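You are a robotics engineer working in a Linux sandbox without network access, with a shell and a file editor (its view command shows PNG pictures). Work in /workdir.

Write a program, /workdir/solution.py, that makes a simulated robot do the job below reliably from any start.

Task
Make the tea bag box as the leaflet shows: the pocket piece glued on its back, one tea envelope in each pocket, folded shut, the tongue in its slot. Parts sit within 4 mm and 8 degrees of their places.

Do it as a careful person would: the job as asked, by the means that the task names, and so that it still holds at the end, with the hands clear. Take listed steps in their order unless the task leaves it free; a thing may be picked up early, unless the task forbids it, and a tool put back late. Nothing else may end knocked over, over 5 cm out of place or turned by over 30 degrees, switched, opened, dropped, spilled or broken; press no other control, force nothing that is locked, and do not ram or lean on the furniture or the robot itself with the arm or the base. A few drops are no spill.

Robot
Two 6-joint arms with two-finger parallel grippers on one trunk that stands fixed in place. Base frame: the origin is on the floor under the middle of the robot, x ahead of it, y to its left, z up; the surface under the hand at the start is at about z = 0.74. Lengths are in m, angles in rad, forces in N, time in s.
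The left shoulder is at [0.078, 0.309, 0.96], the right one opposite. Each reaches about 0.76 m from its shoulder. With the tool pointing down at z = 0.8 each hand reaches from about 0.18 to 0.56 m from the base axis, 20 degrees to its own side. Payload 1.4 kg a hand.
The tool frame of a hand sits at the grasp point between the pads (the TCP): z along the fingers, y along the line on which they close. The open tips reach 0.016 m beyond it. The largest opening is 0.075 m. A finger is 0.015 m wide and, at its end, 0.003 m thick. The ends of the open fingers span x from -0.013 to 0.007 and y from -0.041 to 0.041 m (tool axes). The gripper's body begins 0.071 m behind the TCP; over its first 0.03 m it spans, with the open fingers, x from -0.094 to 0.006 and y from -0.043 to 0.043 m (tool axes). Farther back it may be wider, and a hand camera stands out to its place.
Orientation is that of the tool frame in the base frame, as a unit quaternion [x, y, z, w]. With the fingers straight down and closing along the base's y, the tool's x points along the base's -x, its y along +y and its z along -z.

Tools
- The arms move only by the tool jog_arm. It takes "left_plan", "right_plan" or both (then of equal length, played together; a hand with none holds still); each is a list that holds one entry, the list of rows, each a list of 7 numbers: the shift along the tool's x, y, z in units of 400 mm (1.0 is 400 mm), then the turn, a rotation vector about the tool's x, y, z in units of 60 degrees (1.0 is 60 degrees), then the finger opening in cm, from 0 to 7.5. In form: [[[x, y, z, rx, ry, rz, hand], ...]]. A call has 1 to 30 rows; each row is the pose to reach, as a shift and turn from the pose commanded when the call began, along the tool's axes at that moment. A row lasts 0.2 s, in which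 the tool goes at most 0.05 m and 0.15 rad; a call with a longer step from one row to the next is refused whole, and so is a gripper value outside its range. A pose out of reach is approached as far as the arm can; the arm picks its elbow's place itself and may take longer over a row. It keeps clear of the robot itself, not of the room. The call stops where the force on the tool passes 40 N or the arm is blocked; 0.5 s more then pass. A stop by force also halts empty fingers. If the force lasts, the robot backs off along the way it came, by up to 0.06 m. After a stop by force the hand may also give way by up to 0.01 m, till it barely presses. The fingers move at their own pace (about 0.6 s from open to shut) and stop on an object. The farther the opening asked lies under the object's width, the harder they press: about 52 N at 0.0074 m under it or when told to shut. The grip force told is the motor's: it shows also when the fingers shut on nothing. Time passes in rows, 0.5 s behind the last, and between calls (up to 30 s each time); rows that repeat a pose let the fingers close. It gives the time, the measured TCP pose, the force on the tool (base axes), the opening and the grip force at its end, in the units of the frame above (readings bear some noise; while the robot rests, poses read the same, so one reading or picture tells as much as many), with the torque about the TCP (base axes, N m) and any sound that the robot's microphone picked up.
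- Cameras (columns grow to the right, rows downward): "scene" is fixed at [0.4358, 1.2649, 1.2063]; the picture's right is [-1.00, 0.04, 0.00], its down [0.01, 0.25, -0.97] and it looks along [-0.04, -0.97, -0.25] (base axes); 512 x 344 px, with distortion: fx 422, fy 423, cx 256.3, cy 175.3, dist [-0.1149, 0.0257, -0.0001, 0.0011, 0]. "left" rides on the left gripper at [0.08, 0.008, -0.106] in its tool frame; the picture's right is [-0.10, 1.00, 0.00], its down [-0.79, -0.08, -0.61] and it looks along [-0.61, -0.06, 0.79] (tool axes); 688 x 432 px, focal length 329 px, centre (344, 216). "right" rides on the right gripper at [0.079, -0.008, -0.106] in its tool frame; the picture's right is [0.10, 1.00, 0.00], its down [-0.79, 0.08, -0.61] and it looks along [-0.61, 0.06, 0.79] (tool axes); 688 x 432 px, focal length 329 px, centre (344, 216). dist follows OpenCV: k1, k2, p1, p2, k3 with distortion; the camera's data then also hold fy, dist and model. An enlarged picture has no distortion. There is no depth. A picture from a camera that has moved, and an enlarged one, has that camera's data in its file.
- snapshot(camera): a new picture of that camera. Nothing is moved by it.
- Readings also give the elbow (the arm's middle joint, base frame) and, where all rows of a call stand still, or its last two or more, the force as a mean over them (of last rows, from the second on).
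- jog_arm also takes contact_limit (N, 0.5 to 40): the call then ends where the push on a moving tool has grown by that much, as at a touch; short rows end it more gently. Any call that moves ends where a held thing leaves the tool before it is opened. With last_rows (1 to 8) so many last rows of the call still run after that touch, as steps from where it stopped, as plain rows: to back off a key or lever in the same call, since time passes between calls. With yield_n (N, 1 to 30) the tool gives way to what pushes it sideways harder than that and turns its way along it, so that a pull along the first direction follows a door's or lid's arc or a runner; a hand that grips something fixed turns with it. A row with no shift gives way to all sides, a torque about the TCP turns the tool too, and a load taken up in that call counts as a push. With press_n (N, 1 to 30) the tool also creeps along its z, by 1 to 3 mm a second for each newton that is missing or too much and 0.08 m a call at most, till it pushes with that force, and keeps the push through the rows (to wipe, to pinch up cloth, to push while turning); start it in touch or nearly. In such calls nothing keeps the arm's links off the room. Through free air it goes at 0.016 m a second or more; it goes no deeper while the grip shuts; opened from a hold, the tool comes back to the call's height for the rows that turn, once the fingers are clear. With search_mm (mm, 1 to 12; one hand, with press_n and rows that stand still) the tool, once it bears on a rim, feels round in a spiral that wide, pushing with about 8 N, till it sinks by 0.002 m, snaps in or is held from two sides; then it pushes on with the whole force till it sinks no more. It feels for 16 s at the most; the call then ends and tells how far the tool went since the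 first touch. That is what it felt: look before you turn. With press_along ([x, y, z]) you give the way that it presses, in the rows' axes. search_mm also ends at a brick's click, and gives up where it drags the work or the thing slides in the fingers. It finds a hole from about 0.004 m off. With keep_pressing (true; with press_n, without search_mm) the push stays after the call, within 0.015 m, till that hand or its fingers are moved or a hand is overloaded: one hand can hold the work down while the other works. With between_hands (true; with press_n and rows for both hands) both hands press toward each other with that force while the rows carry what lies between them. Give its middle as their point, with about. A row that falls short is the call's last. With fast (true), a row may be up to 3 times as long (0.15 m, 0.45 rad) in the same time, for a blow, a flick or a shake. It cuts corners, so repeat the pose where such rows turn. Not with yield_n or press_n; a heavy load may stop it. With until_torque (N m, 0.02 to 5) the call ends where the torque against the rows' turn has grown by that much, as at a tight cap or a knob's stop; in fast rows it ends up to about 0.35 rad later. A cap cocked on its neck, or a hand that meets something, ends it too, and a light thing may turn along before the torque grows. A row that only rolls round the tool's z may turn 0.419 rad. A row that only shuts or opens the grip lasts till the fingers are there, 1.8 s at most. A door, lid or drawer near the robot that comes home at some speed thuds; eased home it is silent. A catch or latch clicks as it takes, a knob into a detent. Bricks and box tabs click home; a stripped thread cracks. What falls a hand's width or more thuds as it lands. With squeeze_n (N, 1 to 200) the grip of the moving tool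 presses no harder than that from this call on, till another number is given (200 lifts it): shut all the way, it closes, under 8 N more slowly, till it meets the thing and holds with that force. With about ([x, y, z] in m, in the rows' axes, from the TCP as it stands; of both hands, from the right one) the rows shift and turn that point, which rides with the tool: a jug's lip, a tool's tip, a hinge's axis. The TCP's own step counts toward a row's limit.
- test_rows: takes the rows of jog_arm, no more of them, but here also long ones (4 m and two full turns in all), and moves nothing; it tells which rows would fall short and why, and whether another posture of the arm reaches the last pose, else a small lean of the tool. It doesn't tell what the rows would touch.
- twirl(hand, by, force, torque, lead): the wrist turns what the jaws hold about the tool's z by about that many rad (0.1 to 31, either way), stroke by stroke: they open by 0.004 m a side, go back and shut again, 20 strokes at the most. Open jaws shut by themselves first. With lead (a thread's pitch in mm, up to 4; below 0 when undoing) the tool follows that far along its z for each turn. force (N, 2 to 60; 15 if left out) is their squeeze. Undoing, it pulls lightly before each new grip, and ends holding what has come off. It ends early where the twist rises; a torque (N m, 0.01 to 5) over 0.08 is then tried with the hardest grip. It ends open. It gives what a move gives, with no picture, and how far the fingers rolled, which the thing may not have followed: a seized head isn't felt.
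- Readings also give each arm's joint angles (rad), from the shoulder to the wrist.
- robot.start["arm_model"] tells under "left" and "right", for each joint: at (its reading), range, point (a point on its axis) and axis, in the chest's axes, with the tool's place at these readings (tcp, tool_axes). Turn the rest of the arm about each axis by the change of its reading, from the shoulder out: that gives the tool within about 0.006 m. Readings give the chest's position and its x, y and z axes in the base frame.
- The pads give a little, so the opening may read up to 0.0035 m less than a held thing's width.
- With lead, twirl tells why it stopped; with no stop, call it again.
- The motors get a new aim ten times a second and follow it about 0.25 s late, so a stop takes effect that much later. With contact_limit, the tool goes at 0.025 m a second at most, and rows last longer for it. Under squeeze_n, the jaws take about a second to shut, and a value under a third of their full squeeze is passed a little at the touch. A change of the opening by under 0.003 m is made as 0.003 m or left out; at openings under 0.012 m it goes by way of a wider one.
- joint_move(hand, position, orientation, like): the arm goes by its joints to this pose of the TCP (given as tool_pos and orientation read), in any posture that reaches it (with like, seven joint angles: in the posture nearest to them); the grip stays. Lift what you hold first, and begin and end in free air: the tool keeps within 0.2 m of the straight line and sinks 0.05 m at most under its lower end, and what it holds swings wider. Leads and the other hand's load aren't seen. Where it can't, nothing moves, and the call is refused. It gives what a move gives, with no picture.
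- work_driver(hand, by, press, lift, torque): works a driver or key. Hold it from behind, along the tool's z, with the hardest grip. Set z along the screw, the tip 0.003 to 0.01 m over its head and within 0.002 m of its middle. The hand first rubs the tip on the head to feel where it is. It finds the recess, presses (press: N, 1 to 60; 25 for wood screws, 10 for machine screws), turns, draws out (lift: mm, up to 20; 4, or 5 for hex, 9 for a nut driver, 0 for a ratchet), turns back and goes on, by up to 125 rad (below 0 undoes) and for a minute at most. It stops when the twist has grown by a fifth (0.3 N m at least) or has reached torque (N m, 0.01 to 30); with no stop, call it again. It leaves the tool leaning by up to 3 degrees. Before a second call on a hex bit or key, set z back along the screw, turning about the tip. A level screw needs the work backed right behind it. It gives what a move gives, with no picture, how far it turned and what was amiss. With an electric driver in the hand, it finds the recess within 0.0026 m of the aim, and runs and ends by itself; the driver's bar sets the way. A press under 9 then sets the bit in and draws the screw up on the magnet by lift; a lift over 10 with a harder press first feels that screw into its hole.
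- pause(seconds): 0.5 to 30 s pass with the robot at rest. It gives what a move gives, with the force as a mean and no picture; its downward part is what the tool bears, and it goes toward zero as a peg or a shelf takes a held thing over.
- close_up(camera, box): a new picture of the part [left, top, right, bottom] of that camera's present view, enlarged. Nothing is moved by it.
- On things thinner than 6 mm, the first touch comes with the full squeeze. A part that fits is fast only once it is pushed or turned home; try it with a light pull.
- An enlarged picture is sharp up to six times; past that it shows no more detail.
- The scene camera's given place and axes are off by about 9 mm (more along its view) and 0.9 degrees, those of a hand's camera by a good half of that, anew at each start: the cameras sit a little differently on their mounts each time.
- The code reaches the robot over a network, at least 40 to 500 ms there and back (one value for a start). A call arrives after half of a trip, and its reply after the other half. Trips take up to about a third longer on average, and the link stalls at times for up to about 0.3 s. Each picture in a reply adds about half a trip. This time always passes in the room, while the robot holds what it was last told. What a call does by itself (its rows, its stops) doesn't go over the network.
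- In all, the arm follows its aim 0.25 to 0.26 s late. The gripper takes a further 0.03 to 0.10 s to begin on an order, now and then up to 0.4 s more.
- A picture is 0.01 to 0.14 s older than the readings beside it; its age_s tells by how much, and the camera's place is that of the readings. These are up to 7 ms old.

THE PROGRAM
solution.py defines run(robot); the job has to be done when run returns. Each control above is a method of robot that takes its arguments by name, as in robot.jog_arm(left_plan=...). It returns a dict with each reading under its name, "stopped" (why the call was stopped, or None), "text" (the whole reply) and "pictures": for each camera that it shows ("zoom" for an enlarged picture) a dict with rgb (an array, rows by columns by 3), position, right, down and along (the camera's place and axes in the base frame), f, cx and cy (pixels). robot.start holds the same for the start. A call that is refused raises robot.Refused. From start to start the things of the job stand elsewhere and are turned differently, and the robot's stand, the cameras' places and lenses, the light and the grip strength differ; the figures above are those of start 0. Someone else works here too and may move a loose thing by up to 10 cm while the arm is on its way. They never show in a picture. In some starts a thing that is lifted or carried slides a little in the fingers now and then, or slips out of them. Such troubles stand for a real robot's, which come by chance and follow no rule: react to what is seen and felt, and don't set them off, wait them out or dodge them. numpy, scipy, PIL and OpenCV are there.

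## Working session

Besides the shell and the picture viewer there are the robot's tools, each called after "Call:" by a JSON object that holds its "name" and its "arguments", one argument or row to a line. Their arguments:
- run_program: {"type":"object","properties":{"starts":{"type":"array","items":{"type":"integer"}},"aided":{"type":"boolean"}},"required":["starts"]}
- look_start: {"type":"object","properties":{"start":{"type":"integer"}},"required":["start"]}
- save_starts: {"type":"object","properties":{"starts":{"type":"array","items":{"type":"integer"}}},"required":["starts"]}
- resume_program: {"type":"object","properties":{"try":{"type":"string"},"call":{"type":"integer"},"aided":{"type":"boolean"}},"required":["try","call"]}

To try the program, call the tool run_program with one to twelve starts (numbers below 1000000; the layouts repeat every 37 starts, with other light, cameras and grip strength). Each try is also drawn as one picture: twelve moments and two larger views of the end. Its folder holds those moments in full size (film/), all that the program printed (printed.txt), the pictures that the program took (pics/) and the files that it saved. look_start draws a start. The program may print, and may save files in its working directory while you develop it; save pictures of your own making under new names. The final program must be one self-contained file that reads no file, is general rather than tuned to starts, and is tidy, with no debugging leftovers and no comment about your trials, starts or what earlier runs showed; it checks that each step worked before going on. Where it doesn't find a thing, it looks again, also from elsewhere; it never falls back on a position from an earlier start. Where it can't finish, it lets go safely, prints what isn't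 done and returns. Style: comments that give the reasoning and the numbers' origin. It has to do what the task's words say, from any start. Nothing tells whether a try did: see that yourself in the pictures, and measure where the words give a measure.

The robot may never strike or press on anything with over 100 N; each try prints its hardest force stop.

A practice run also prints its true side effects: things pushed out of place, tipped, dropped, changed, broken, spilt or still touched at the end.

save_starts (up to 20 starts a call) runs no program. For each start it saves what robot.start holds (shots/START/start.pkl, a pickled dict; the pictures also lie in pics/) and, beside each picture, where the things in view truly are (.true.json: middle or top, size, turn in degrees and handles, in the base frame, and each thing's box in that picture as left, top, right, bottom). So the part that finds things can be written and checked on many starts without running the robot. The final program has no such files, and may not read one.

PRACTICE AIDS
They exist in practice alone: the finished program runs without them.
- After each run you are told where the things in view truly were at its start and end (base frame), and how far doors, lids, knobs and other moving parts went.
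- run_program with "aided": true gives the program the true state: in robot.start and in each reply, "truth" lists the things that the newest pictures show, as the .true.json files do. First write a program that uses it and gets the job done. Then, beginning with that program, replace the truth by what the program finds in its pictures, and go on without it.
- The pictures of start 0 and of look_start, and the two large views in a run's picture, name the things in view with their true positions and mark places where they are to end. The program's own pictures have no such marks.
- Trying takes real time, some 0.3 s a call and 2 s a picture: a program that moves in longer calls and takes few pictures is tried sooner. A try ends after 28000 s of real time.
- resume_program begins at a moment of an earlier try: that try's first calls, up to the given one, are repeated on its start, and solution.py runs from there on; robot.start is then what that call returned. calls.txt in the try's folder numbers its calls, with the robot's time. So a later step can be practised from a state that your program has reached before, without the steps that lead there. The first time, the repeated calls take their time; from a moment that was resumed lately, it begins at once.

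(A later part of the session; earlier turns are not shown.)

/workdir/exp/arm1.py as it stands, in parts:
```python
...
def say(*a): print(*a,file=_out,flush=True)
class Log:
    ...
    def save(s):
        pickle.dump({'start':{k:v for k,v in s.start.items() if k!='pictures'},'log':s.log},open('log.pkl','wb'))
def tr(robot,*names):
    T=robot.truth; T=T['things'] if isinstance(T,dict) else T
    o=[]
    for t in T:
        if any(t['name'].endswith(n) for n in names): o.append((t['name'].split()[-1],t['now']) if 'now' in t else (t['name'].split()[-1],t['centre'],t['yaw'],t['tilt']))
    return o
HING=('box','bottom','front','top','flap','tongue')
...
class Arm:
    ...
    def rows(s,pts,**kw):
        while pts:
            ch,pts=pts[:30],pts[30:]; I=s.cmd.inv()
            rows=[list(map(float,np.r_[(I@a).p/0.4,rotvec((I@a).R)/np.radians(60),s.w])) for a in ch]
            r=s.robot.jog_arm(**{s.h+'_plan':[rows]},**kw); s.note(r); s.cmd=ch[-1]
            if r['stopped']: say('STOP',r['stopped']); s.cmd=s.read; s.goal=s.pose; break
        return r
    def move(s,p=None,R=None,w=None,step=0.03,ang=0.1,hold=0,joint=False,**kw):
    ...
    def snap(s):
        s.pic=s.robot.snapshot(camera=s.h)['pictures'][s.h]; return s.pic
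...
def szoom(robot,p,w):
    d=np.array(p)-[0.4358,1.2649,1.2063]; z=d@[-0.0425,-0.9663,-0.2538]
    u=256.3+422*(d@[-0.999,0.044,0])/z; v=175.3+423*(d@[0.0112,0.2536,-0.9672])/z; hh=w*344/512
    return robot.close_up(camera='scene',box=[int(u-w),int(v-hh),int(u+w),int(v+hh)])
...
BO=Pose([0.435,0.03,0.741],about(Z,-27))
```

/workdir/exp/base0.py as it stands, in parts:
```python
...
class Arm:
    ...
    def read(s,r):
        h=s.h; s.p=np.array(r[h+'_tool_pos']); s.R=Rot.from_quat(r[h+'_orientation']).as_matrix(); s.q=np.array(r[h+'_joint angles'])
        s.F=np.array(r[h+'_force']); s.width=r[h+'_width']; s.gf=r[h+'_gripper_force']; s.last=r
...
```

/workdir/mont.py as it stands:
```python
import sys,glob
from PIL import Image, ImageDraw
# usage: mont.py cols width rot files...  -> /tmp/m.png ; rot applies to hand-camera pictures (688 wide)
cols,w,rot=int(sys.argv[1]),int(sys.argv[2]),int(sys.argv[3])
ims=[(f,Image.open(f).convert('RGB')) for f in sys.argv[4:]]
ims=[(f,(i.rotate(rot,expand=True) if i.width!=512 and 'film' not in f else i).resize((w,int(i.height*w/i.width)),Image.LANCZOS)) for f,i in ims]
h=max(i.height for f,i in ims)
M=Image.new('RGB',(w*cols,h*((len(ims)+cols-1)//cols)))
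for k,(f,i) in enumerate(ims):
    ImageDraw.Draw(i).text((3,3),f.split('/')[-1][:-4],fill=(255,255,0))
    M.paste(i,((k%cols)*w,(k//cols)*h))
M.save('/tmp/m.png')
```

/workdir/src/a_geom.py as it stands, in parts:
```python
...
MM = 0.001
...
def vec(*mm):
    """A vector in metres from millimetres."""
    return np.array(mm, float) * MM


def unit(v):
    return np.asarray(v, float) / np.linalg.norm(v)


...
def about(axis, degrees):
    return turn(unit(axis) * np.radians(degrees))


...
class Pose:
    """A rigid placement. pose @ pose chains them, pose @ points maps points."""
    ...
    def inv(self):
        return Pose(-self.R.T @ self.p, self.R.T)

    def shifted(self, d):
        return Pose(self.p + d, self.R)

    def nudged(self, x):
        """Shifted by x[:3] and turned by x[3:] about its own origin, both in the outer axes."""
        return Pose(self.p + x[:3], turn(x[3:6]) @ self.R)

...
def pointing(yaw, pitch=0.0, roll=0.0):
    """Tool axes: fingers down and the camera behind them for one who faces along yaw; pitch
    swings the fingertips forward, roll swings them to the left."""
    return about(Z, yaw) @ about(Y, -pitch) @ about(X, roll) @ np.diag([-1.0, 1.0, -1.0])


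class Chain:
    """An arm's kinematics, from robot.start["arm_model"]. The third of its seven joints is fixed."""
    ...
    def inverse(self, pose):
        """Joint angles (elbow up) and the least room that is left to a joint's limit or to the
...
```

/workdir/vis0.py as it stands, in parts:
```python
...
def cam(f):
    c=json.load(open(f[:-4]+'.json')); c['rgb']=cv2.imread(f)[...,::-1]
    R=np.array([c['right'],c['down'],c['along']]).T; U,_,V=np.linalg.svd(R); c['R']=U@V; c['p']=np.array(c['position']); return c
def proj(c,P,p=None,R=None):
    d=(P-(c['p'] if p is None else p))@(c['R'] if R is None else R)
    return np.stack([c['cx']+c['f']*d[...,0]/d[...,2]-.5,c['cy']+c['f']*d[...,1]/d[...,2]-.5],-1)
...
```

```bash
cd /workdir; D=$(ls -d runs/*|tail -1); cat $D/out.txt; python3 mont.py 3 440 0 $(ls $D/pics/*.png | grep -v 000_)
```

```text
([329.9 469.  949.7] mm, [  -0.9 -177.3  -30.3] deg)
([329.8 469.8 949.9] mm, [-110.6  121.6   19.9] deg)
#10 t=13.4 left p=[519.6 326.1 841. ] err=[-1.4  0.2  1. ] [0.1 0.3 0.2] F=[-3.  -0.6  1.4] w=0.0598 gf=0.0
#12 t=17.6 left p=[521.1 326.1 840.8] err=[0.1 0.2 0.8] [0.1 0.  0. ] F=[-0.3  0.4  0.4] w=0.0292 gf=6.6
#13 t=19.7 left p=[520.5 325.8 897.6] err=[-0.5 -0.2 -2.5] [ 0.1  0.2 -0. ] F=[-0.6 -0.1 -2.1] w=0.0292 gf=6.2 [('glue', [0.519, 0.325, 0.871], -93.0, 0)]
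[('glue', [0.519, 0.325, 0.871], -93.0, 0)]
#18 t=25.1 left p=[432.8  29.4 827.4] err=[-2.1 -0.6  1.3] [ 0.2  0.5 -0.4] F=[-0.1  0.4  0.7] w=0.0292 gf=5.7 [('glue', [0.433, 0.028, 0.799], -94.0, 1)]
6 #19 t=27.2 left p=[432.6  29.5 827.2] err=[-2.3 -0.5  1.1] [ 0.2  0.5 -0.4] F=[-0.3  0.4  0.6] w=0.0292 gf=6.4
9 #21 t=29.4 left p=[432.6  29.6 827.1] err=[-2.3 -0.4  1. ] [ 0.2  0.5 -0.4] F=[-0.3  0.2  0.2] w=0.0292 gf=6.7
13 #23 t=31.6 left p=[433.   29.5 826.8] err=[-1.9 -0.5  0.7] [ 0.2  0.5 -0.4] F=[ 0.   1.1 -0.5] w=0.0288 gf=14.1
20 #25 t=33.8 left p=[433.1  29.5 826.8] err=[-1.8 -0.5  0.7] [ 0.3  0.4 -0.2] F=[0.2 0.2 0. ] w=0.0288 gf=19.9
#27 t=35.5 left p=[433.5  30.6 825.5] err=[-1.4  0.6 -0.6] [ 0.1  0.2 -0.2] F=[ 1.9 -1.2 -0.8] w=0.0292 gf=7.3
```

View /tmp/m.png

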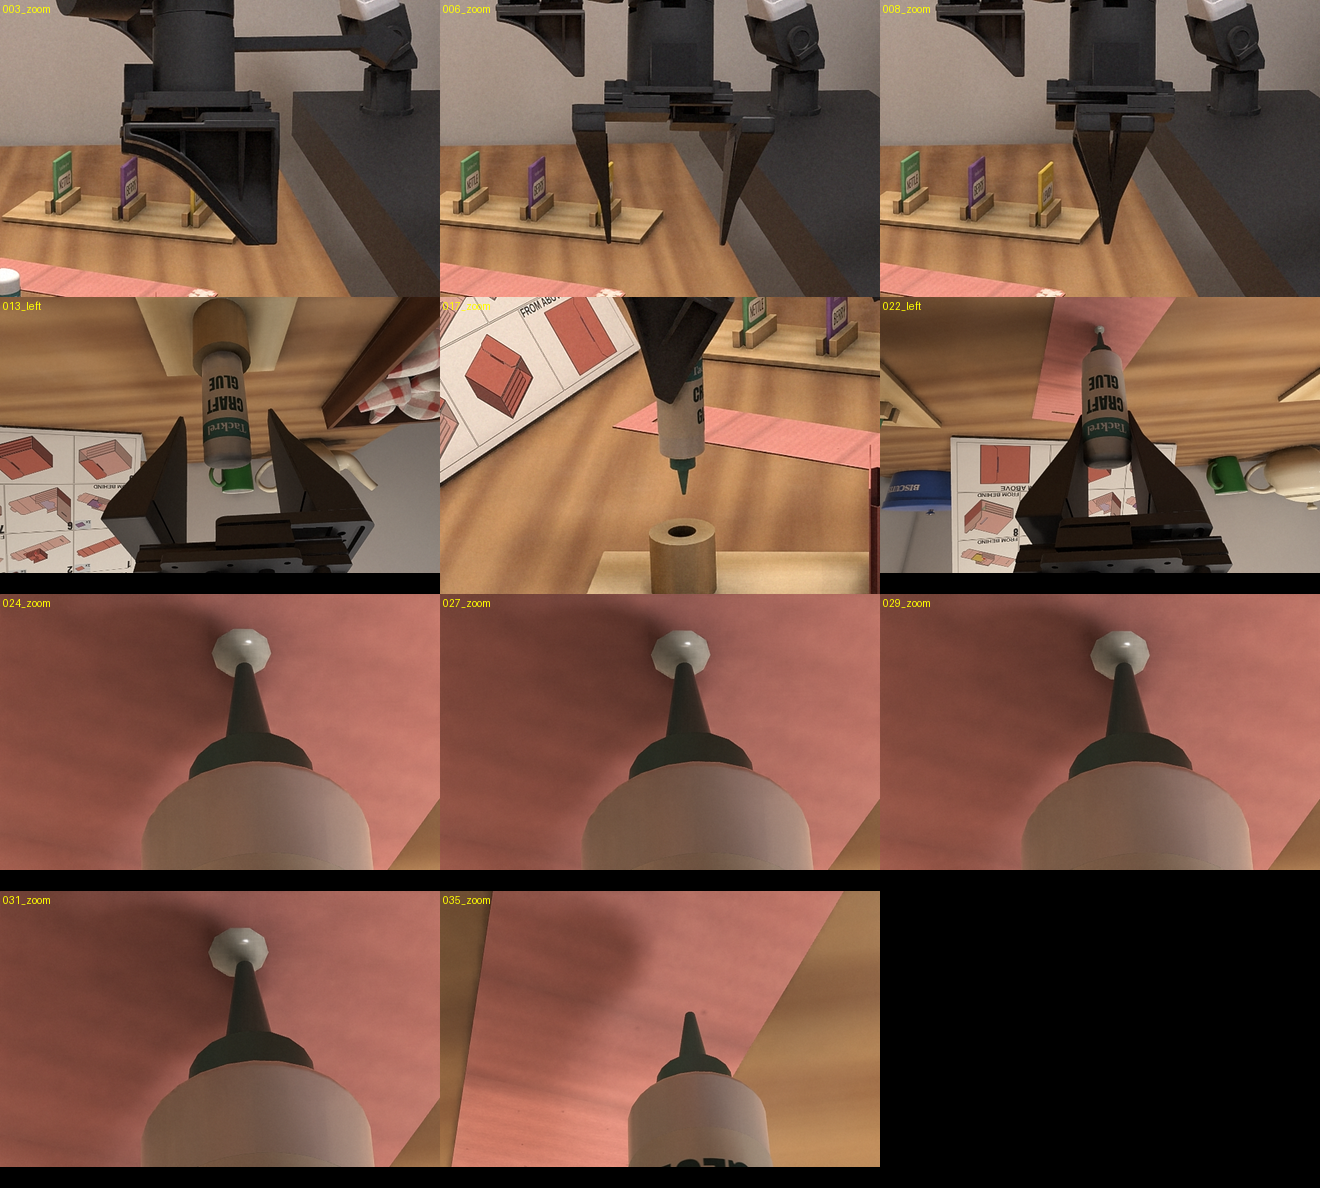

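```bash
cd /workdir
cat > t8.py <<'EOF'
exec(open('src/a_geom.py').read())
from vis0 import cam,proj
np.set_printoptions(precision=2,suppress=True,linewidth=170)
A=cam('runs/005_start0/pics/017_zoom.png');B=cam('runs/005_start0/pics/020_zoom.png')
names='wall_top vin vout div_top d1 d2 d3 pitch w0 vbot vdiv'.split()
g0=np.array([-32,32,36,-6,10,19,28,4.4,1.,33,32])
def model(g):
    wt,vin,vout,dt,d1,d2,d3,pt,w0,vb,vd=g; o={}
    for s,n in((1,'L'),(-1,'R')):
        o['b'+n]=(-44.5,39*s,1)
        for i in range(9): o['z%d'%i+n]=(wt,s*(vout if i%2 else vin),w0+pt*i)
        for i,d in enumerate((d1,d2,d3)): o['d%d'%i+n]=(dt,s*vd,d)
        o['f'+n]=(44,s*vb,36)
    return o
oa={'bL':(95,99),'bR':(519,67),'d0L':(160,194),'d0R':(460,169),'d1L':(163,244),'d1R':(462,219),'d2L':(167,294),'d2R':(464,266),'fL':(178,358),'fR':(456,332)}
for i,p in enumerate([(146,121),(130,141),(147,165),(131,189),(148,212),(132,236),(149,260),(132,285),(149,309)]): oa['z%dL'%i]=p
for i,p in enumerate([(470,97),(488,115),(476,139),(494,160),(481,182),(501,205),(486,228),(507,252),(497,277)]): oa['z%dR'%i]=p
ob={'bL':(160,68),'bR':(451,46),'z0L':(194,112),'z1L':(182,123),'z7L':(176,187),'z8L':(186,196),'z0R':(424,93),'z1R':(435,100),'z7R':(453,161),'z8R':(444,174),'d0L':(205,192),'d0R':(426,173),'d1L':(206,230),'d1R':(431,211),'d2L':(208,271),'d2R':(436,250),'fL':(218,388),'fR':(445,366)}
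a=about(Z,-3)@X; R=np.array([-Z,np.cross(-a,-Z),-a]).T; print(R)
P0=Pose(np.array([0.379,0.334,0.7925])+a*0.018,R)
if (P0@vec(0,39,0))[1]<0.334: sg=-1
else: sg=1
def f(x):
    m=model(x[12:]); r=[]
    for c,o,d in((A,oa,x[:6]),(B,ob,x[6:12])):
        P=P0.nudged(d)
        for k,p in o.items(): r+=list(proj(c,P@(np.array(m[k])*[1,sg,1]*MM))-(np.array([687,431])-p))
    return np.array(r)
r=least_squares(f,np.r_[np.zeros(12),g0],x_scale=[.001]*12+[1]*11,loss='soft_l1')
print(dict(zip(names,r.x[12:].round(2))),np.abs(r.fun).mean(),r.x[:3]*1000,np.degrees(r.x[3:6]))
m=model(r.x[12:]); ims=[]
for c,d in((A,r.x[:6]),(B,r.x[6:12])):
    im=cv2.resize((255*(c['rgb'][...,::-1]/255.)**0.6).astype(np.uint8),None,fx=1.5,fy=1.5,interpolation=cv2.INTER_CUBIC)
    for k in m:
        u=(proj(c,P0.nudged(d)@(np.array(m[k])*MM))+.5)*1.5-.5; cv2.circle(im,tuple(u.round().astype(int)),1,(0,255,0),-1)
    ims.append(im[::-1,::-1][50:620,120:800 if c is A else 720])
cv2.imwrite('/tmp/m.png',np.hstack(ims))
EOF
python3 t8.py
```

```text
[[-0.   -0.05 -1.  ]
 [-0.   -1.    0.05]
 [-1.    0.   -0.  ]]
{'wall_top': np.float64(-29.7), 'vin': np.float64(31.53), 'vout': np.float64(34.48), 'div_top': np.float64(-1.56), 'd1': np.float64(8.28), 'd2': np.float64(18.87), 'd3': np.float64(28.79), 'pitch': np.float64(4.3), 'w0': np.float64(1.19), 'vbot': np.float64(33.08), 'vdiv': np.float64(31.33)} 1.3823031798426473 [ 2.75  5.97 -6.89] [1.1  0.07 2.52]
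```

View /tmp/m.png

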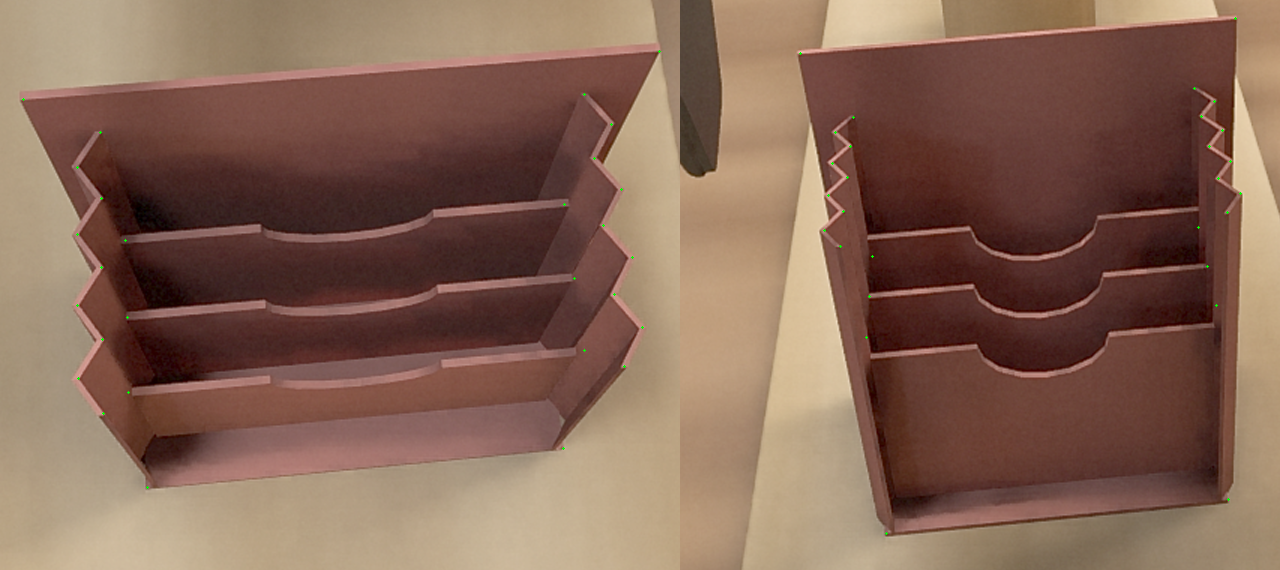

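```bash
cd /workdir; python3 - <<'EOF'
s=open('t8.py').read()
s=s.replace("vbot vdiv'","vbot vdiv t1 t3'").replace("33,32])","33,32,-8,4])").replace("vb,vd=g","vb,vd,t1,t3=g").replace("=(dt,s*vd,d)","=((t1,dt,t3)[i],s*vd,d)").replace("[1]*11","[1]*13")
s=s[:s.index("m=model(r.x[12:]); ims")]+'''
P=P0.nudged(r.x[:6]).inv()
def back(c,P,p,w):
    d=c['R']@[(687-p[0]+.5-c['cx'])/c['f'],(431-p[1]+.5-c['cy'])/c['f'],1]; o=P@c['p']; d=P.R@d
    return (o+d*(w*MM-o[2])/d[2])/MM
PB=P0.nudged(r.x[6:12]).inv()
print('notch',[back(B,PB,p,27.5) for p in ((279,266),(318,284),(366,256))],[back(B,PB,p,10) for p in ((273,187),(314,206),(358,179))])
'''
open('t8.py','w').write(s)
EOF
python3 t8.py | sed 's/np.float64//g'
```

```text
[[-0.   -0.05 -1.  ]
 [-0.   -1.    0.05]
 [-1.    0.   -0.  ]]
{'wall_top': (-29.42), 'vin': (31.58), 'vout': (34.55), 'div_top': (-1.5), 'd1': (9.86), 'd2': (18.87), 'd3': (27.59), 'pitch': (4.31), 'w0': (1.08), 'vbot': (33.05), 'vdiv': (31.38), 't1': (-7.48), 't3': (5.01)} 0.5913931013700442 [ 2.76  6.01 -6.94] [1.18 0.08 2.54]
notch [array([  5.69, -11.95,  27.5 ]), array([14.2 , -1.78, 27.5 ]), array([ 4.94, 11.99, 27.5 ])] [array([ -7.33, -12.27,  10.  ]), array([ 1.27, -1.21, 10.  ]), array([-7.52, 11.85, 10.  ])]
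```

```bash
cd /workdir
cat > t9.py <<'EOF'
exec(open('src/a_geom.py').read())
import pickle
st=pickle.load(open('shots/0/start.pkl','rb'))
K={h:Chain(st,h) for h in ('left','right')}
def scan(h,p,pitch,roll=0):
    return ''.join(('#' if m>0.25 else '+' if m>0.08 else '.' if m>0 else ' ') for m in [K[h].inverse(Pose(p,pointing(y,pitch,roll)))[1] for y in range(-180,180,10)])
print(' '*32+''.join('%-9d'%y for y in range(-180,180,90)))
for p in ([0.33,0.1,0.77],[0.38,0.0,0.77],[0.45,0.1,0.77],[0.45,-0.05,0.77],[0.38,0.05,0.87]):
    for pitch in (-45,-30,0,30,45,70):
        print('%-24s %4d  |%s|'%(p,pitch,scan('left',p,pitch)))
EOF
python3 t9.py
```

```text
                                -180     -90      0        90       
[0.33, 0.1, 0.77]         -45  | .######+.          +######+        |
[0.33, 0.1, 0.77]         -30  | .+########++++++++########+        |
[0.33, 0.1, 0.77]           0  |  .+######################+         |
[0.33, 0.1, 0.77]          30  |    .###################+.          |
[0.33, 0.1, 0.77]          45  |     .#################+.           |
[0.33, 0.1, 0.77]          70  |       +###+      ####              |
[0.38, 0.0, 0.77]         -45  | .####                +###+         |
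[0.38, 0.0, 0.77]         -30  | .#####+            .+####+         |
[0.38, 0.0, 0.77]           0  |  +######################+          |
[0.38, 0.0, 0.77]          30  |   .+###################+           |
[0.38, 0.0, 0.77]          45  |    .##################+            |
[0.38, 0.0, 0.77]          70  |      +#####++++######              |
[0.45, 0.1, 0.77]         -45  |   +###+               .####.       |
[0.45, 0.1, 0.77]         -30  |   +####+             +#####.       |
[0.45, 0.1, 0.77]           0  |   .+######################+        |
[0.45, 0.1, 0.77]          30  |     +###################+.         |
[0.45, 0.1, 0.77]          45  |      +##################.          |
[0.45, 0.1, 0.77]          70  |        ######++++#####+            |
[0.45, -0.05, 0.77]       -45  |  +#                    +#+         |
[0.45, -0.05, 0.77]       -30  |  +#+                   ##+         |
[0.45, -0.05, 0.77]         0  |  .#+.                 +#+.         |
[0.45, -0.05, 0.77]        30  |     +#################             |
[0.45, -0.05, 0.77]        45  |      ################+             |
[0.45, -0.05, 0.77]        70  |      +###############              |
[0.38, 0.05, 0.87]        -45  |  +###+               .+###.        |
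[0.38, 0.05, 0.87]        -30  |  +####+             .+####.        |
[0.38, 0.05, 0.87]          0  |  .+######################+         |
[0.38, 0.05, 0.87]         30  |    +###################+.          |
[0.38, 0.05, 0.87]         45  |     +#################+.           |
[0.38, 0.05, 0.87]         70  |       ###############+             |
```

```bash
cd /workdir; cat >> exp/arm1.py <<'EOF'
def thing(robot,name):
    T=robot.truth; T=T['things'] if isinstance(T,dict) else T
    return [t for t in T if t['name']==name]
def boxpose(robot):
    t=thing(robot,'tea bag box')[0]; return Pose([t['centre'][0],t['centre'][1],0.7412],about(Z,t['yaw']-90))
def tool_in(frame,p,z,x):
    z=unit(z); x=unit(x-z*(z@x)); return frame@Pose(vec(*p),np.array([x,np.cross(z,x),z]).T)
def go(A,P,**kw): return A.move(P.p,P.R,**kw)
def settle(A,n=2):
    G=A.goal
    for i in range(n):
        e=G.p-A.pose.p
        if np.linalg.norm(e)<0.0007: break
        A.rows([A.cmd.shifted(e*0.7)])
def look(robot): robot.snapshot(camera='scene')
EOF
cat > exp/e3.py <<'EOF'
def main(robot):
    L,R=Arm(robot,'left'),Arm(robot,'right')
    R.move([0.30,-0.33,0.97],pointing(0,0),joint=True)
    c=BO@vec(10,0,0)
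    L.move([c[0],c[1],0.80],pointing(-27-90+30*0,0),joint=True); L.move([c[0],c[1],0.765],step=0.015); say(L.st())
    for z in (0.761,0.759,0.757,0.755,0.753):
        L.move([c[0],c[1],z]); say(z,L.st())
    L.move([0.39,0.05,0.753],pointing(-27-90+82,0),step=0.01,ang=0.1); say(L.st())
    L.move([0.39,0.05,0.85]); L.snap(); say(tr(robot,*HING)); B=boxpose(robot)
    g=np.array([0.521,0.326,0.84])
    L.move([0.40,0.15,0.93],pointing(0,30),joint=True,w=6)
    L.move(g+[-0.03,0,0.07],pointing(0,30),joint=True); L.move(g,step=0.02); settle(L)
    L.move(w=0,squeeze_n=4,hold=4); say(L.st()); G=L.pose
    L.move(g+[0,0,0.06],step=0.01)
    L.move([0.435,0.15,0.90]); h=0.84-0.76+0.004
    L.move(B@vec(25,-20,0)+[0,0,h+0.02],pointing(-20,30)); L.move(B@vec(25,-20,0)+[0,0,h],step=0.007); say(L.st())
    L.move(B@vec(-25,-20,0)+[0,0,h],step=0.005); L.move(B@vec(-25,-20,0)+[0,0,h+0.02],step=0.01)
    L.move(B@vec(25,20,0)+[0,0,h+0.02]);L.move(B@vec(25,20,0)+[0,0,h+0.004],step=0.007); say(L.st());L.move(B@vec(25,20,0)+[0,0,h+0.02])
    L.move(B@vec(0,20,0)+[0,0,h+0.02]);L.move(B@vec(0,20,0)+[0,0,h+0.002],step=0.007); say(L.st());L.move(B@vec(0,20,0)+[0,0,h+0.02])
    L.move(B@vec(-25,20,0)+[0,0,h+0.02]);L.move(B@vec(-25,20,0)+[0,0,h],step=0.007); say(L.st());L.move(B@vec(-25,20,0)+[0,0,h+0.02])
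    L.move(B@vec(0,0,0)+[-0.03,0.05,0.15],pointing(-20,15)); L.snap()
    L.move([0.435,0.2,0.91],pointing(0,30)); L.move(G.p+[0,0,0.06],G.R); L.move(G.p+[0,0,0.035],step=0.01); settle(L); L.move(G.p,step=0.007); say(L.st())
    L.move(w=6,hold=2); L.move(g+[-0.04,0,0.08],step=0.02); say(L.st())
    a=about(Z,-3)@X; P=Pose(np.array([0.379,0.334,0.7925])+a*0.018,np.array([-Z,np.cross(-a,-Z),-a]).T)
    grip=lambda F,d=0: tool_in(F,(-d,0,31+d),X-Z,X+Z)
    L.move([0.36,0.334,0.92],pointing(0,30),w=7.5); go(L,grip(P,45)); go(L,grip(P,22),step=0.01); settle(L); L.snap(); say(L.st())
    go(L,grip(P),step=0.005); say(L.st()); L.move(w=0,squeeze_n=6,hold=4); say(L.st()); L.snap(); say(tr(robot,'piece'))
    L.move(L.goal.p+[0,0,0.1],step=0.015)
    go(L,grip(B.shifted([0,0,0.09])),joint=True); L.snap(); say(tr(robot,'piece'),L.st())
    go(L,grip(B.shifted([0,0,0.012])),step=0.015); settle(L); L.snap(); say(tr(robot,'piece','box'),L.st())
    go(L,grip(B.shifted([0,0,-0.003])),step=0.003); say(L.st()); robot.pause(seconds=10); szoom(robot,B.p,70); say(tr(robot,'piece',*HING))
    go(L,grip(B.shifted([0,0,0.05])),step=0.005); say(L.st()); szoom(robot,B.p,100); say(tr(robot,'piece',*HING))
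EOF
cat src/a_geom.py exp/arm1.py exp/e3.py > solution.py
```

```text
(no output)
```

Call:
{"name": "run_program", "arguments": {
  "starts": [0],
  "aided": true
}}

```text
start 0: the program crashed; ended at 78 s after 52 calls; force stops 0; side effects: none; picture: runs/011_start0/film.png
truly, at the start (base frame, m): tea bag box middle [0.435, 0.03, 0.741], turned 63.0 degrees; pleated pocket piece middle [0.379, 0.334, 0.792], turned -93.0 degrees; tea envelope middle [0.486, -0.25, 0.782], turned -110.0 degrees; tea envelope middle [0.318, -0.187, 0.782], turned -110.0 degrees; tea envelope middle [0.402, -0.218, 0.782], turned -110.0 degrees; sachet board middle [0.402, -0.218, 0.753], turned -110.0 degrees; tea bag box bottom middle [0.493, 0.001, 0.741], turned to 0.0 degrees (shut 90.0, open 0.0); tea bag box top middle [0.376, 0.06, 0.741], turned to 0.0 degrees (shut 90.0, open 0.0); craft glue middle [0.521, 0.326, 0.814], turned -93.0 degrees; glue board middle [0.436, 0.331, 0.765], turned -93.0 degrees; tea bag box front middle [0.549, -0.028, 0.741], turned to 0.0 degrees (shut 90.0, open 0.0); tea bag box flap middle [0.345, 0.075, 0.741], turned to 0.0 degrees (shut 90.0, open 0.0); tea bag box tongue middle [0.327, 0.084, 0.741], turned to 0.0 degrees (shut 90.0, open 0.0); tea towel middle [0.576, 0.567, 0.761], its own corners [[0.457, 0.638, 0.747], [0.457, 0.482, 0.759], [0.693, 0.496, 0.747], [0.693, 0.637, 0.747]], 32% lying open; linen tray middle [0.575, 0.565, 0.76], turned -90.0 degrees; leaflet middle [0.764, -0.067, 0.873], turned -110.0 degrees
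truly, at the end (base frame, m): tea bag box middle [0.421, 0.024, 0.741], turned 66.0 degrees; pleated pocket piece middle [0.281, 0.352, 0.766], turned -133.0 degrees; tea envelope middle [0.486, -0.25, 0.782], turned -110.0 degrees; tea envelope middle [0.318, -0.187, 0.782], turned -110.0 degrees; tea envelope middle [0.402, -0.218, 0.782], turned -110.0 degrees; glue board middle [0.436, 0.331, 0.765], turned -93.0 degrees; sachet board middle [0.402, -0.218, 0.753], turned -110.0 degrees; tea bag box flap middle [0.329, 0.064, 0.741], turned to 0.0 degrees (shut 90.0, open 0.0); craft glue middle [0.437, 0.056, 0.756], turned -59.0 degrees; tea bag box top middle [0.361, 0.05, 0.741], turned to 0.1 degrees (shut 90.0, open 0.0); tea towel middle [0.576, 0.567, 0.761], its own corners [[0.457, 0.638, 0.747], [0.457, 0.482, 0.759], [0.693, 0.496, 0.747], [0.693, 0.637, 0.747]], 32% lying open; linen tray middle [0.575, 0.565, 0.76], turned -90.0 degrees; tea bag box bottom middle [0.481, -0.002, 0.741], turned to 0.2 degrees (shut 90.0, open 0.0); tea bag box front middle [0.539, -0.027, 0.741], turned to -0.0 degrees (shut 90.0, open 0.0)
truly, parts that move: tea bag box bottom turns from 90 (shut) to 0 (open) degrees: 0 at the start, 0 to 0.2 on the way, 0.2 at the end; tea bag box top turns from 90 (shut) to 0 (open) degrees: 0 at the start, 0 to 0.1 on the way, 0.1 at the end; tea bag box front turns from 90 (shut) to 0 (open) degrees: 0 at the start, 0 to 0 on the way, -0 at the end; tea bag box flap turns from 90 (shut) to 0 (open) degrees: 0 at the start, 0 to 0 on the way, 0 at the end; tea bag box tongue turns from 90 (shut) to 0 (open) degrees: 0 at the start, 0 to 0 on the way, -0 at the end
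Traceback (most recent call last):
  File "solution.py", line 220, in run
    try: main(robot)
         ~~~~^^^^^^^
  File "solution.py", line 266, in main
    go(L,grip(B.shifted([0,0,0.09])),joint=True); L.snap(); say(tr(robot,'piece'),L.st())
    ~~^^^^^^^^^^^^^^^^^^^^^^^^^^^^^^^^^^^^^^^^^^
  File "solution.py", line 230, in go
    def go(A,P,**kw): return A.move(P.p,P.R,**kw)
                             ~~~~~~^^^^^^^^^^^^^^
  File "solution.py", line 183, in move
    if s.k.inverse(G)[1]<0: raise Exception(str(('UNREACH',s.h,G,s.k.inverse(G))))
                            ^^^^^^^^^^^^^^^^^^^^^^^^^^^^^^^^^^^^^^^^^^^^^^^^^^^^^^
Exception: ('UNREACH', 'left', ([421.   24.  862.2] mm, [154.9 -32.9  64.2] deg), (array([ 0.7629,  0.3599,  2.3958, -0.3694,  1.8116, -2.8935]), np.float64(-0.8339889164470682)))
```

```bash
cd /workdir; D=$(ls -d runs/*|tail -1); cat $D/out.txt; python3 mont.py 3 440 0 $(ls $D/pics/*.png | grep -v 000_)
```

```text
#3 t=6.7 left p=[443.1  25.5 766.1] err=[-0.8  0.1  1.1] [-0.   0.2  0.4] F=[-2.5  2.5  0.4] w=0.0749 gf=0.1
0.761 #4 t=7.6 left p=[443.5  25.4 762.5] err=[-0.5  0.1  1.5] [-0.   0.2  0.4] F=[-1.   0.8 -0.1] w=0.0749 gf=0.0
0.759 #5 t=8.5 left p=[442.8  25.4 758.7] err=[-1.1  0.1 -0.4] [-0.1  0.1  0.2] F=[ 1.7 -2.6  0. ] w=0.0749 gf=0.0
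0.757 #6 t=9.4 left p=[443.3  24.9 757.7] err=[-0.6 -0.4  0.7] [-0.   0.   0.2] F=[-2.8  2.6  0.5] w=0.0749 gf=0.0
0.755 #7 t=10.3 left p=[443.6  24.4 756.4] err=[-0.3 -1.   1.4] [-0.1 -0.   0.2] F=[-1.5  0.4  0.5] w=0.0749 gf=0.0
0.753 #8 t=11.2 left p=[443.4  24.7 755.1] err=[-0.5 -0.7  2.1] [-0.3 -0.   0.2] F=[0.5 0.  0.6] w=0.0749 gf=0.0
#9 t=14.9 left p=[392.6  54.1 755.7] err=[2.6 4.2 2.6] [ 0.9 -0.7 -0.9] F=[1.8 1.5 5.1] w=0.0749 gf=0.1
[('box', [0.421, 0.024, 0.741], 66.0, 0), ('top', -0.0), ('flap', 0.0), ('tongue', 0.0), ('bottom', -0.0), ('front', -0.0)]
#17 t=25.2 left p=[521.  325.9 839.7] err=[ 0.  -0.  -0.3] [0.1 0.1 0.1] F=[-1.2 -0.4 -1. ] w=0.0382 gf=0.0
#21 t=32.7 left p=[435.   -3.6 826.5] err=[-0.6  0.9  1.3] [0.4 0.2 0.3] F=[-0.1  0.4  0.4] w=0.0295 gf=2.8
#25 t=39.2 left p=[450.9  32.9 830.5] err=[-1.   0.9  1.3] [0.3 0.3 0.3] F=[-0.1  0.   0.6] w=0.0295 gf=2.6
#28 t=42.3 left p=[427.2  42.6 827.6] err=[-1.9  0.3  0.4] [ 0.4  0.5 -0.3] F=[-1.5  0.4  0.2] w=0.0295 gf=2.7
#31 t=45.4 left p=[405.   52.1 825.4] err=[-1.2 -0.3  0.2] [ 0.2  0.5 -0.3] F=[-0.2  0.7  0.9] w=0.0295 gf=2.7
#40 t=56.2 left p=[523.5 326.  843.9] err=[2.5 0.1 4.2] [ 0.2 -0.6  0.2] F=[-1.6  0.1  4. ] w=0.0295 gf=2.6
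#42 t=60.3 left p=[482.1 325.6 918.4] err=[ 1.2 -0.4 -1.6] [ 0.3 -0.1  0.3] F=[ 1.1  0.5 -0.6] w=0.0605 gf=0.1
#48 t=66.9 left p=[345.  336.5 815.4] err=[0.4 0.  0.4] [ 0.1 -0.2 -0. ] F=[ 1.4  0.2 -1.2] w=0.0749 gf=0.1
#49 t=69.3 left p=[363.7 333.3 791.4] err=[-2.2 -1.4 -1.1] [-0.   0.1 -0.3] F=[-2.   0.6  1.5] w=0.0749 gf=0.1
#50 t=75.4 left p=[365.5 334.  792.2] err=[-0.4 -0.7 -0.3] [ 0.   0.1 -0.1] F=[0.1 0.7 0.4] w=0.0 gf=0.1
[('piece', [0.281, 0.352, 0.766], -133.0, 180)]
```

View /tmp/m.png

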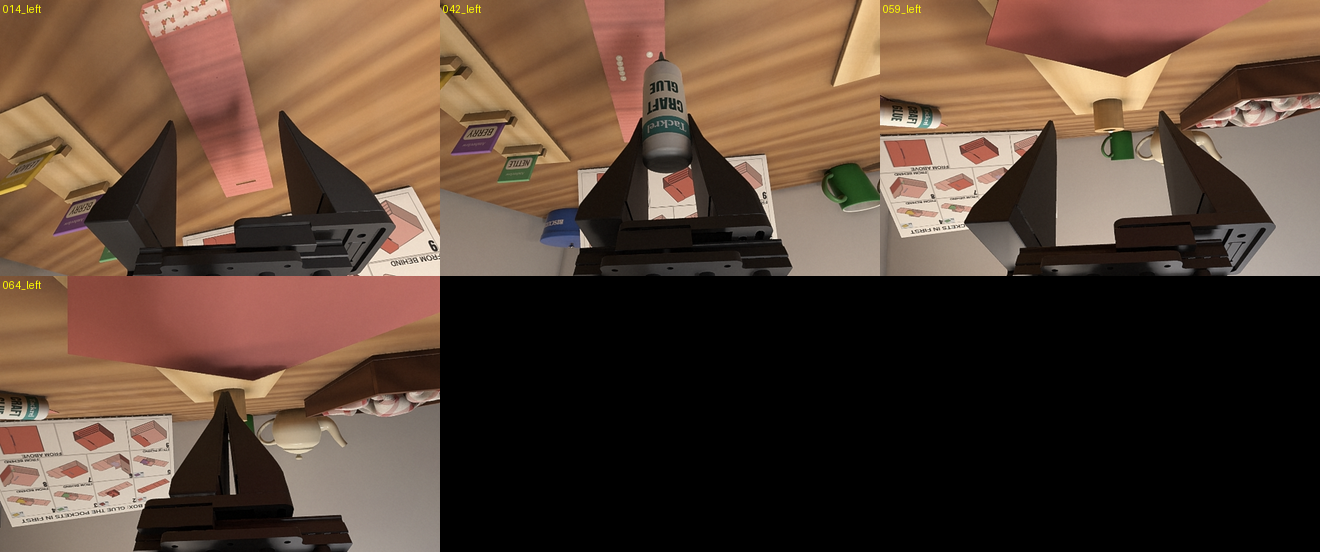

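```bash
cd /workdir; D=$(ls -d runs/*|tail -1); ls $D/film | tr '\n' ' '; python3 - <<'EOF'
import glob
from PIL import Image
D=sorted(glob.glob('/workdir/runs/*'))[-1]
fs=sorted(glob.glob(D+'/film/*'))[3:]
M=Image.new('RGB',(1320,810))
for k,f in enumerate(fs):
    i=Image.open(f); s=i.width/512; M.paste(i.crop([int(v*s) for v in (130,130,350,265)]).resize((440,270),Image.LANCZOS),(k%3*440,k//3*270))
M.save('/tmp/m.png'); print(i.size)
EOF
```

```text
00_0s.png 01_5s.png 02_16s.png 03_22s.png 04_27s.png 05_33s.png 06_43s.png 07_50s.png 08_56s.png 09_62s.png 10_75s.png 11_78s.png (640, 400)
```

View /tmp/m.png

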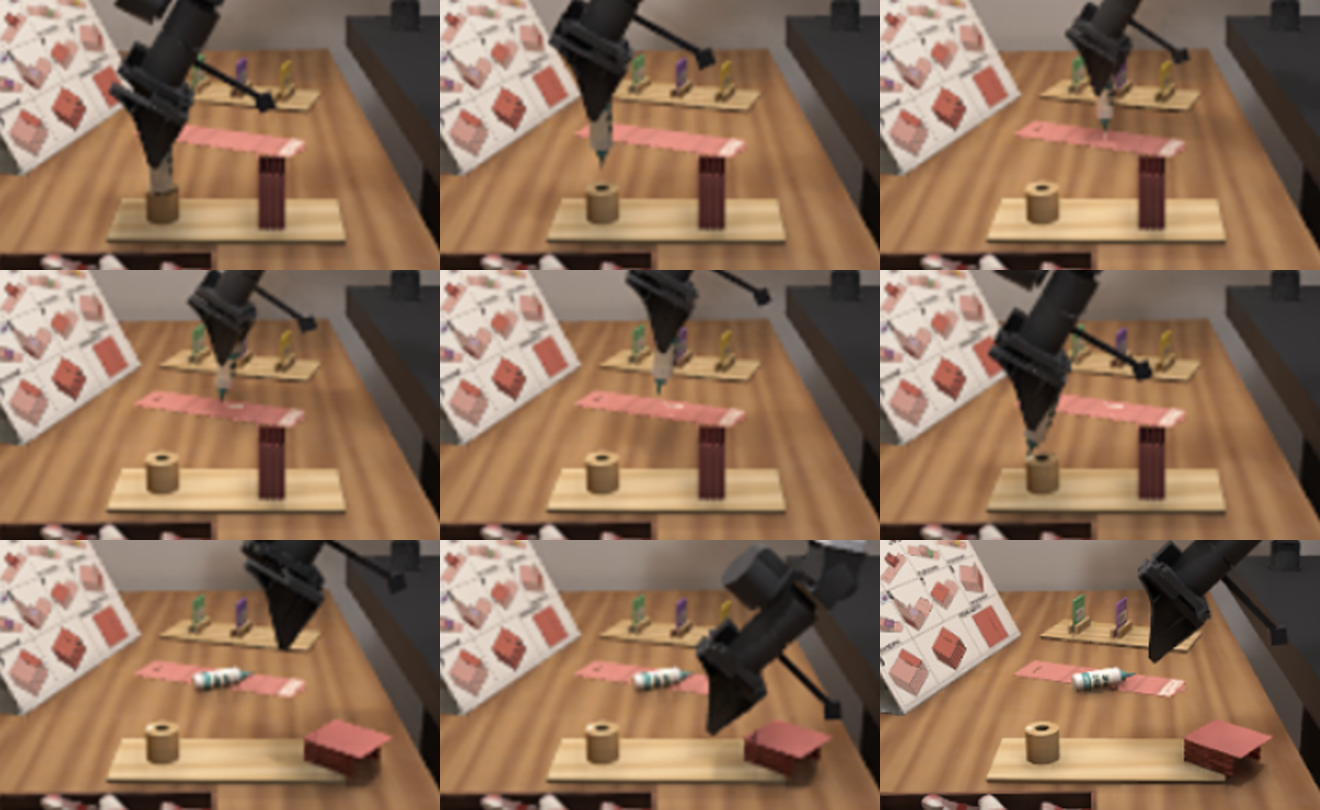

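```bash
cd /workdir; cat >> exp/arm1.py <<'EOF'
def shut(A,n):
    A.move(w=0,squeeze_n=n,hold=3)
    for i in range(6):
        w=A.width; A.move(hold=1)
        if abs(A.width-w)<0.0003 and A.gf>1.5: break
    say('shut',A.st())
EOF
python3 - <<'EOF'
s=open('/workdir/exp/e3.py').read()
s=s.replace("(0.761,0.759,0.757,0.755,0.753)","(0.757,0.753,0.750,0.747)").replace("0.05,0.753]","0.05,0.747]")
s=s.replace("L.move(w=0,squeeze_n=4,hold=4); say(L.st())","shut(L,15)").replace("L.move(w=0,squeeze_n=6,hold=4); say(L.st())","shut(L,8)")
open('/workdir/exp/e3.py','w').write(s)
EOF
cat src/a_geom.py exp/arm1.py exp/e3.py > solution.py
```

```text
(no output)
```

Call:
{"name": "run_program", "arguments": {
  "starts": [0],
  "aided": true
}}

```text
start 0: the program crashed; ended at 75 s after 54 calls; force stops 0; side effects: cozy pockets is still touched; picture: runs/012_start0/film.png
truly, at the start (base frame, m): tea bag box middle [0.435, 0.03, 0.741], turned 63.0 degrees; pleated pocket piece middle [0.379, 0.334, 0.792], turned -93.0 degrees; tea envelope middle [0.486, -0.25, 0.782], turned -110.0 degrees; tea envelope middle [0.318, -0.187, 0.782], turned -110.0 degrees; tea envelope middle [0.402, -0.218, 0.782], turned -110.0 degrees; sachet board middle [0.402, -0.218, 0.753], turned -110.0 degrees; tea bag box bottom middle [0.493, 0.001, 0.741], turned to 0.0 degrees (shut 90.0, open 0.0); tea bag box top middle [0.376, 0.06, 0.741], turned to 0.0 degrees (shut 90.0, open 0.0); craft glue middle [0.521, 0.326, 0.814], turned -93.0 degrees; glue board middle [0.436, 0.331, 0.765], turned -93.0 degrees; tea bag box front middle [0.549, -0.028, 0.741], turned to 0.0 degrees (shut 90.0, open 0.0); tea bag box flap middle [0.345, 0.075, 0.741],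 turned to 0.0 degrees (shut 90.0, open 0.0); tea bag box tongue middle [0.327, 0.084, 0.741], turned to 0.0 degrees (shut 90.0, open 0.0); tea towel middle [0.576, 0.567, 0.761], its own corners [[0.457, 0.638, 0.747], [0.457, 0.482, 0.759], [0.693, 0.496, 0.747], [0.693, 0.637, 0.747]], 32% lying open; linen tray middle [0.575, 0.565, 0.76], turned -90.0 degrees; leaflet middle [0.764, -0.067, 0.873], turned -110.0 degrees
truly, at the end (base frame, m): tea bag box middle [0.416, 0.021, 0.741], turned 69.0 degrees; pleated pocket piece middle [0.376, 0.332, 0.893], turned -93.0 degrees; tea envelope middle [0.486, -0.25, 0.782], turned -110.0 degrees; tea envelope middle [0.318, -0.187, 0.782], turned -110.0 degrees; tea envelope middle [0.402, -0.218, 0.782], turned -110.0 degrees; craft glue middle [0.52, 0.326, 0.814], turned -93.0 degrees; glue board middle [0.436, 0.331, 0.765], turned -93.0 degrees; sachet board middle [0.402, -0.218, 0.753], turned -110.0 degrees; tea bag box flap middle [0.322, 0.057, 0.741], turned to -0.0 degrees (shut 90.0, open 0.0); tea bag box top middle [0.355, 0.045, 0.741], turned to 0.1 degrees (shut 90.0, open 0.0); tea towel middle [0.576, 0.567, 0.761], its own corners [[0.457, 0.638, 0.747], [0.457, 0.482, 0.759], [0.693, 0.496, 0.747], [0.693, 0.637, 0.747]], 32% lying open; linen tray middle [0.575, 0.565, 0.76], turned -90.0 degrees; tea bag box bottom middle [0.477, -0.001, 0.741], turned to 0.1 degrees (shut 90.0, open 0.0); tea bag box front middle [0.537, -0.024, 0.741], turned to 0.1 degrees (shut 90.0, open 0.0)
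truly, parts that move: tea bag box bottom turns from 90 (shut) to 0 (open) degrees: 0 at the start, 0 to 0.1 on the way, 0.1 at the end; tea bag box top turns from 90 (shut) to 0 (open) degrees: 0 at the start, 0 to 0.1 on the way, 0.1 at the end; tea bag box front turns from 90 (shut) to 0 (open) degrees: 0 at the start, 0 to 0.1 on the way, 0.1 at the end; tea bag box flap turns from 90 (shut) to 0 (open) degrees: 0 at the start, 0 to 0 on the way, -0 at the end; tea bag box tongue turns from 90 (shut) to 0 (open) degrees: 0 at the start, 0 to 0 on the way, -0 at the end
Traceback (most recent call last):
  File "solution.py", line 220, in run
    try: main(robot)
         ~~~~^^^^^^^
  File "solution.py", line 272, in main
    go(L,grip(B.shifted([0,0,0.09])),joint=True); L.snap(); say(tr(robot,'piece'),L.st())
    ~~^^^^^^^^^^^^^^^^^^^^^^^^^^^^^^^^^^^^^^^^^^
  File "solution.py", line 230, in go
    def go(A,P,**kw): return A.move(P.p,P.R,**kw)
                             ~~~~~~^^^^^^^^^^^^^^
  File "solution.py", line 183, in move
    if s.k.inverse(G)[1]<0: raise Exception(str(('UNREACH',s.h,G,s.k.inverse(G))))
                            ^^^^^^^^^^^^^^^^^^^^^^^^^^^^^^^^^^^^^^^^^^^^^^^^^^^^^^
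Exception: ('UNREACH', 'left', ([416.   21.  862.2] mm, [156.6 -29.   64.9] deg), (array([ 0.8041,  0.3633,  2.3838, -0.3415,  1.8751, -2.8222]), np.float64(-0.762663237821021)))
```

```bash
cd /workdir; D=$(ls -d runs/*|tail -1); cat $D/out.txt; python3 mont.py 3 440 0 $(ls $D/pics/*.png | grep -v 000_)
```

```text
#3 t=6.6 left p=[443.4  25.4 766.1] err=[-0.5  0.   1.1] [-0.   0.2  0.5] F=[-2.7  2.5  1.4] w=0.0749 gf=0.1
0.757 #4 t=7.5 left p=[443.8  25.1 758.5] err=[-0.1 -0.2  1.5] [-0.2  0.2  0.5] F=[-0.7  0.1  1.4] w=0.0749 gf=0.1
0.753 #5 t=8.4 left p=[443.2  24.9 755.2] err=[-0.7 -0.5  2.1] [-0.2  0.2  0.5] F=[-0.5 -0.7  1.3] w=0.0749 gf=0.0
0.75 #6 t=9.4 left p=[443.7  25.1 753.8] err=[-0.3 -0.2  3.8] [0.1 0.1 0.4] F=[ 1.6 -2.5  6.3] w=0.0749 gf=0.0
0.747 #7 t=10.3 left p=[443.4  25.4 753.4] err=[-0.6  0.1  6.3] [0.1 0.1 0.4] F=[-0.7  0.1  7.8] w=0.0749 gf=0.1
#8 t=14.1 left p=[401.1  59.2 755.5] err=[11.   9.3  8.4] [ 2.3 -2.5 -1.7] F=[ 4.2  3.6 15.2] w=0.0742 gf=0.0
[('box', [0.416, 0.021, 0.741], 69.0, 0), ('top', 0.1), ('flap', -0.0), ('tongue', -0.0), ('bottom', 0.0), ('front', 0.1)]
shut #18 t=26.6 left p=[520.8 325.5 840.1] err=[-0.2 -0.4  0.1] [ 0.1  0.2 -0.1] F=[-0.2  1.1 -0.5] w=0.0292 gf=10.7
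#22 t=34.0 left p=[431.3  -5.8 825.7] err=[-0.8  0.8  0.5] [0.3 0.1 0.3] F=[-0.3 -0.6  0.7] w=0.0292 gf=10.1
#26 t=40.5 left p=[446.   32.  830.5] err=[-0.4  1.3  1.2] [0.2 0.3 0.4] F=[-0.7  0.3  1. ] w=0.0292 gf=10.9
#29 t=43.6 left p=[421.9  40.  828.6] err=[-1.2  0.4  1.4] [ 0.2  0.3 -0.4] F=[0.2 1.2 1. ] w=0.0292 gf=10.7
#32 t=46.7 left p=[397.9  47.8 826.2] err=[-1.9 -0.8  1. ] [ 0.1  0.4 -0.5] F=[-0.2 -0.7  0.5] w=0.0292 gf=10.3
#41 t=57.8 left p=[520.  325.8 841.6] err=[-0.8  0.3  1.5] [0.2 0.2 0.6] F=[-0.3  1.1  0.6] w=0.0292 gf=10.5
#43 t=61.0 left p=[481.6 326.  918.9] err=[ 0.7  0.  -1.1] [ 0.4 -0.2  0.4] F=[ 0.8  0.5 -0.4] w=0.0601 gf=0.1
#49 t=67.4 left p=[344.  335.6 814.3] err=[ 0.  -0.7  0.2] [-0.1  0.  -0.4] F=[ 0.6 -0.8  0. ] w=0.0749 gf=0.1
#50 t=69.8 left p=[364.9 333.9 791.4] err=[-1.  -0.8 -1.1] [-0.1  0.4 -0.4] F=[-1.1  0.4  0.5] w=0.0749 gf=0.0
shut #52 t=73.0 left p=[365.5 333.9 792. ] err=[-0.4 -0.8 -0.5] [-0.1  0.1 -0.1] F=[-0.3  0.3 -0.4] w=0.0677 gf=8.2
[('piece', [0.379, 0.333, 0.793], -93.0, 90)]
```

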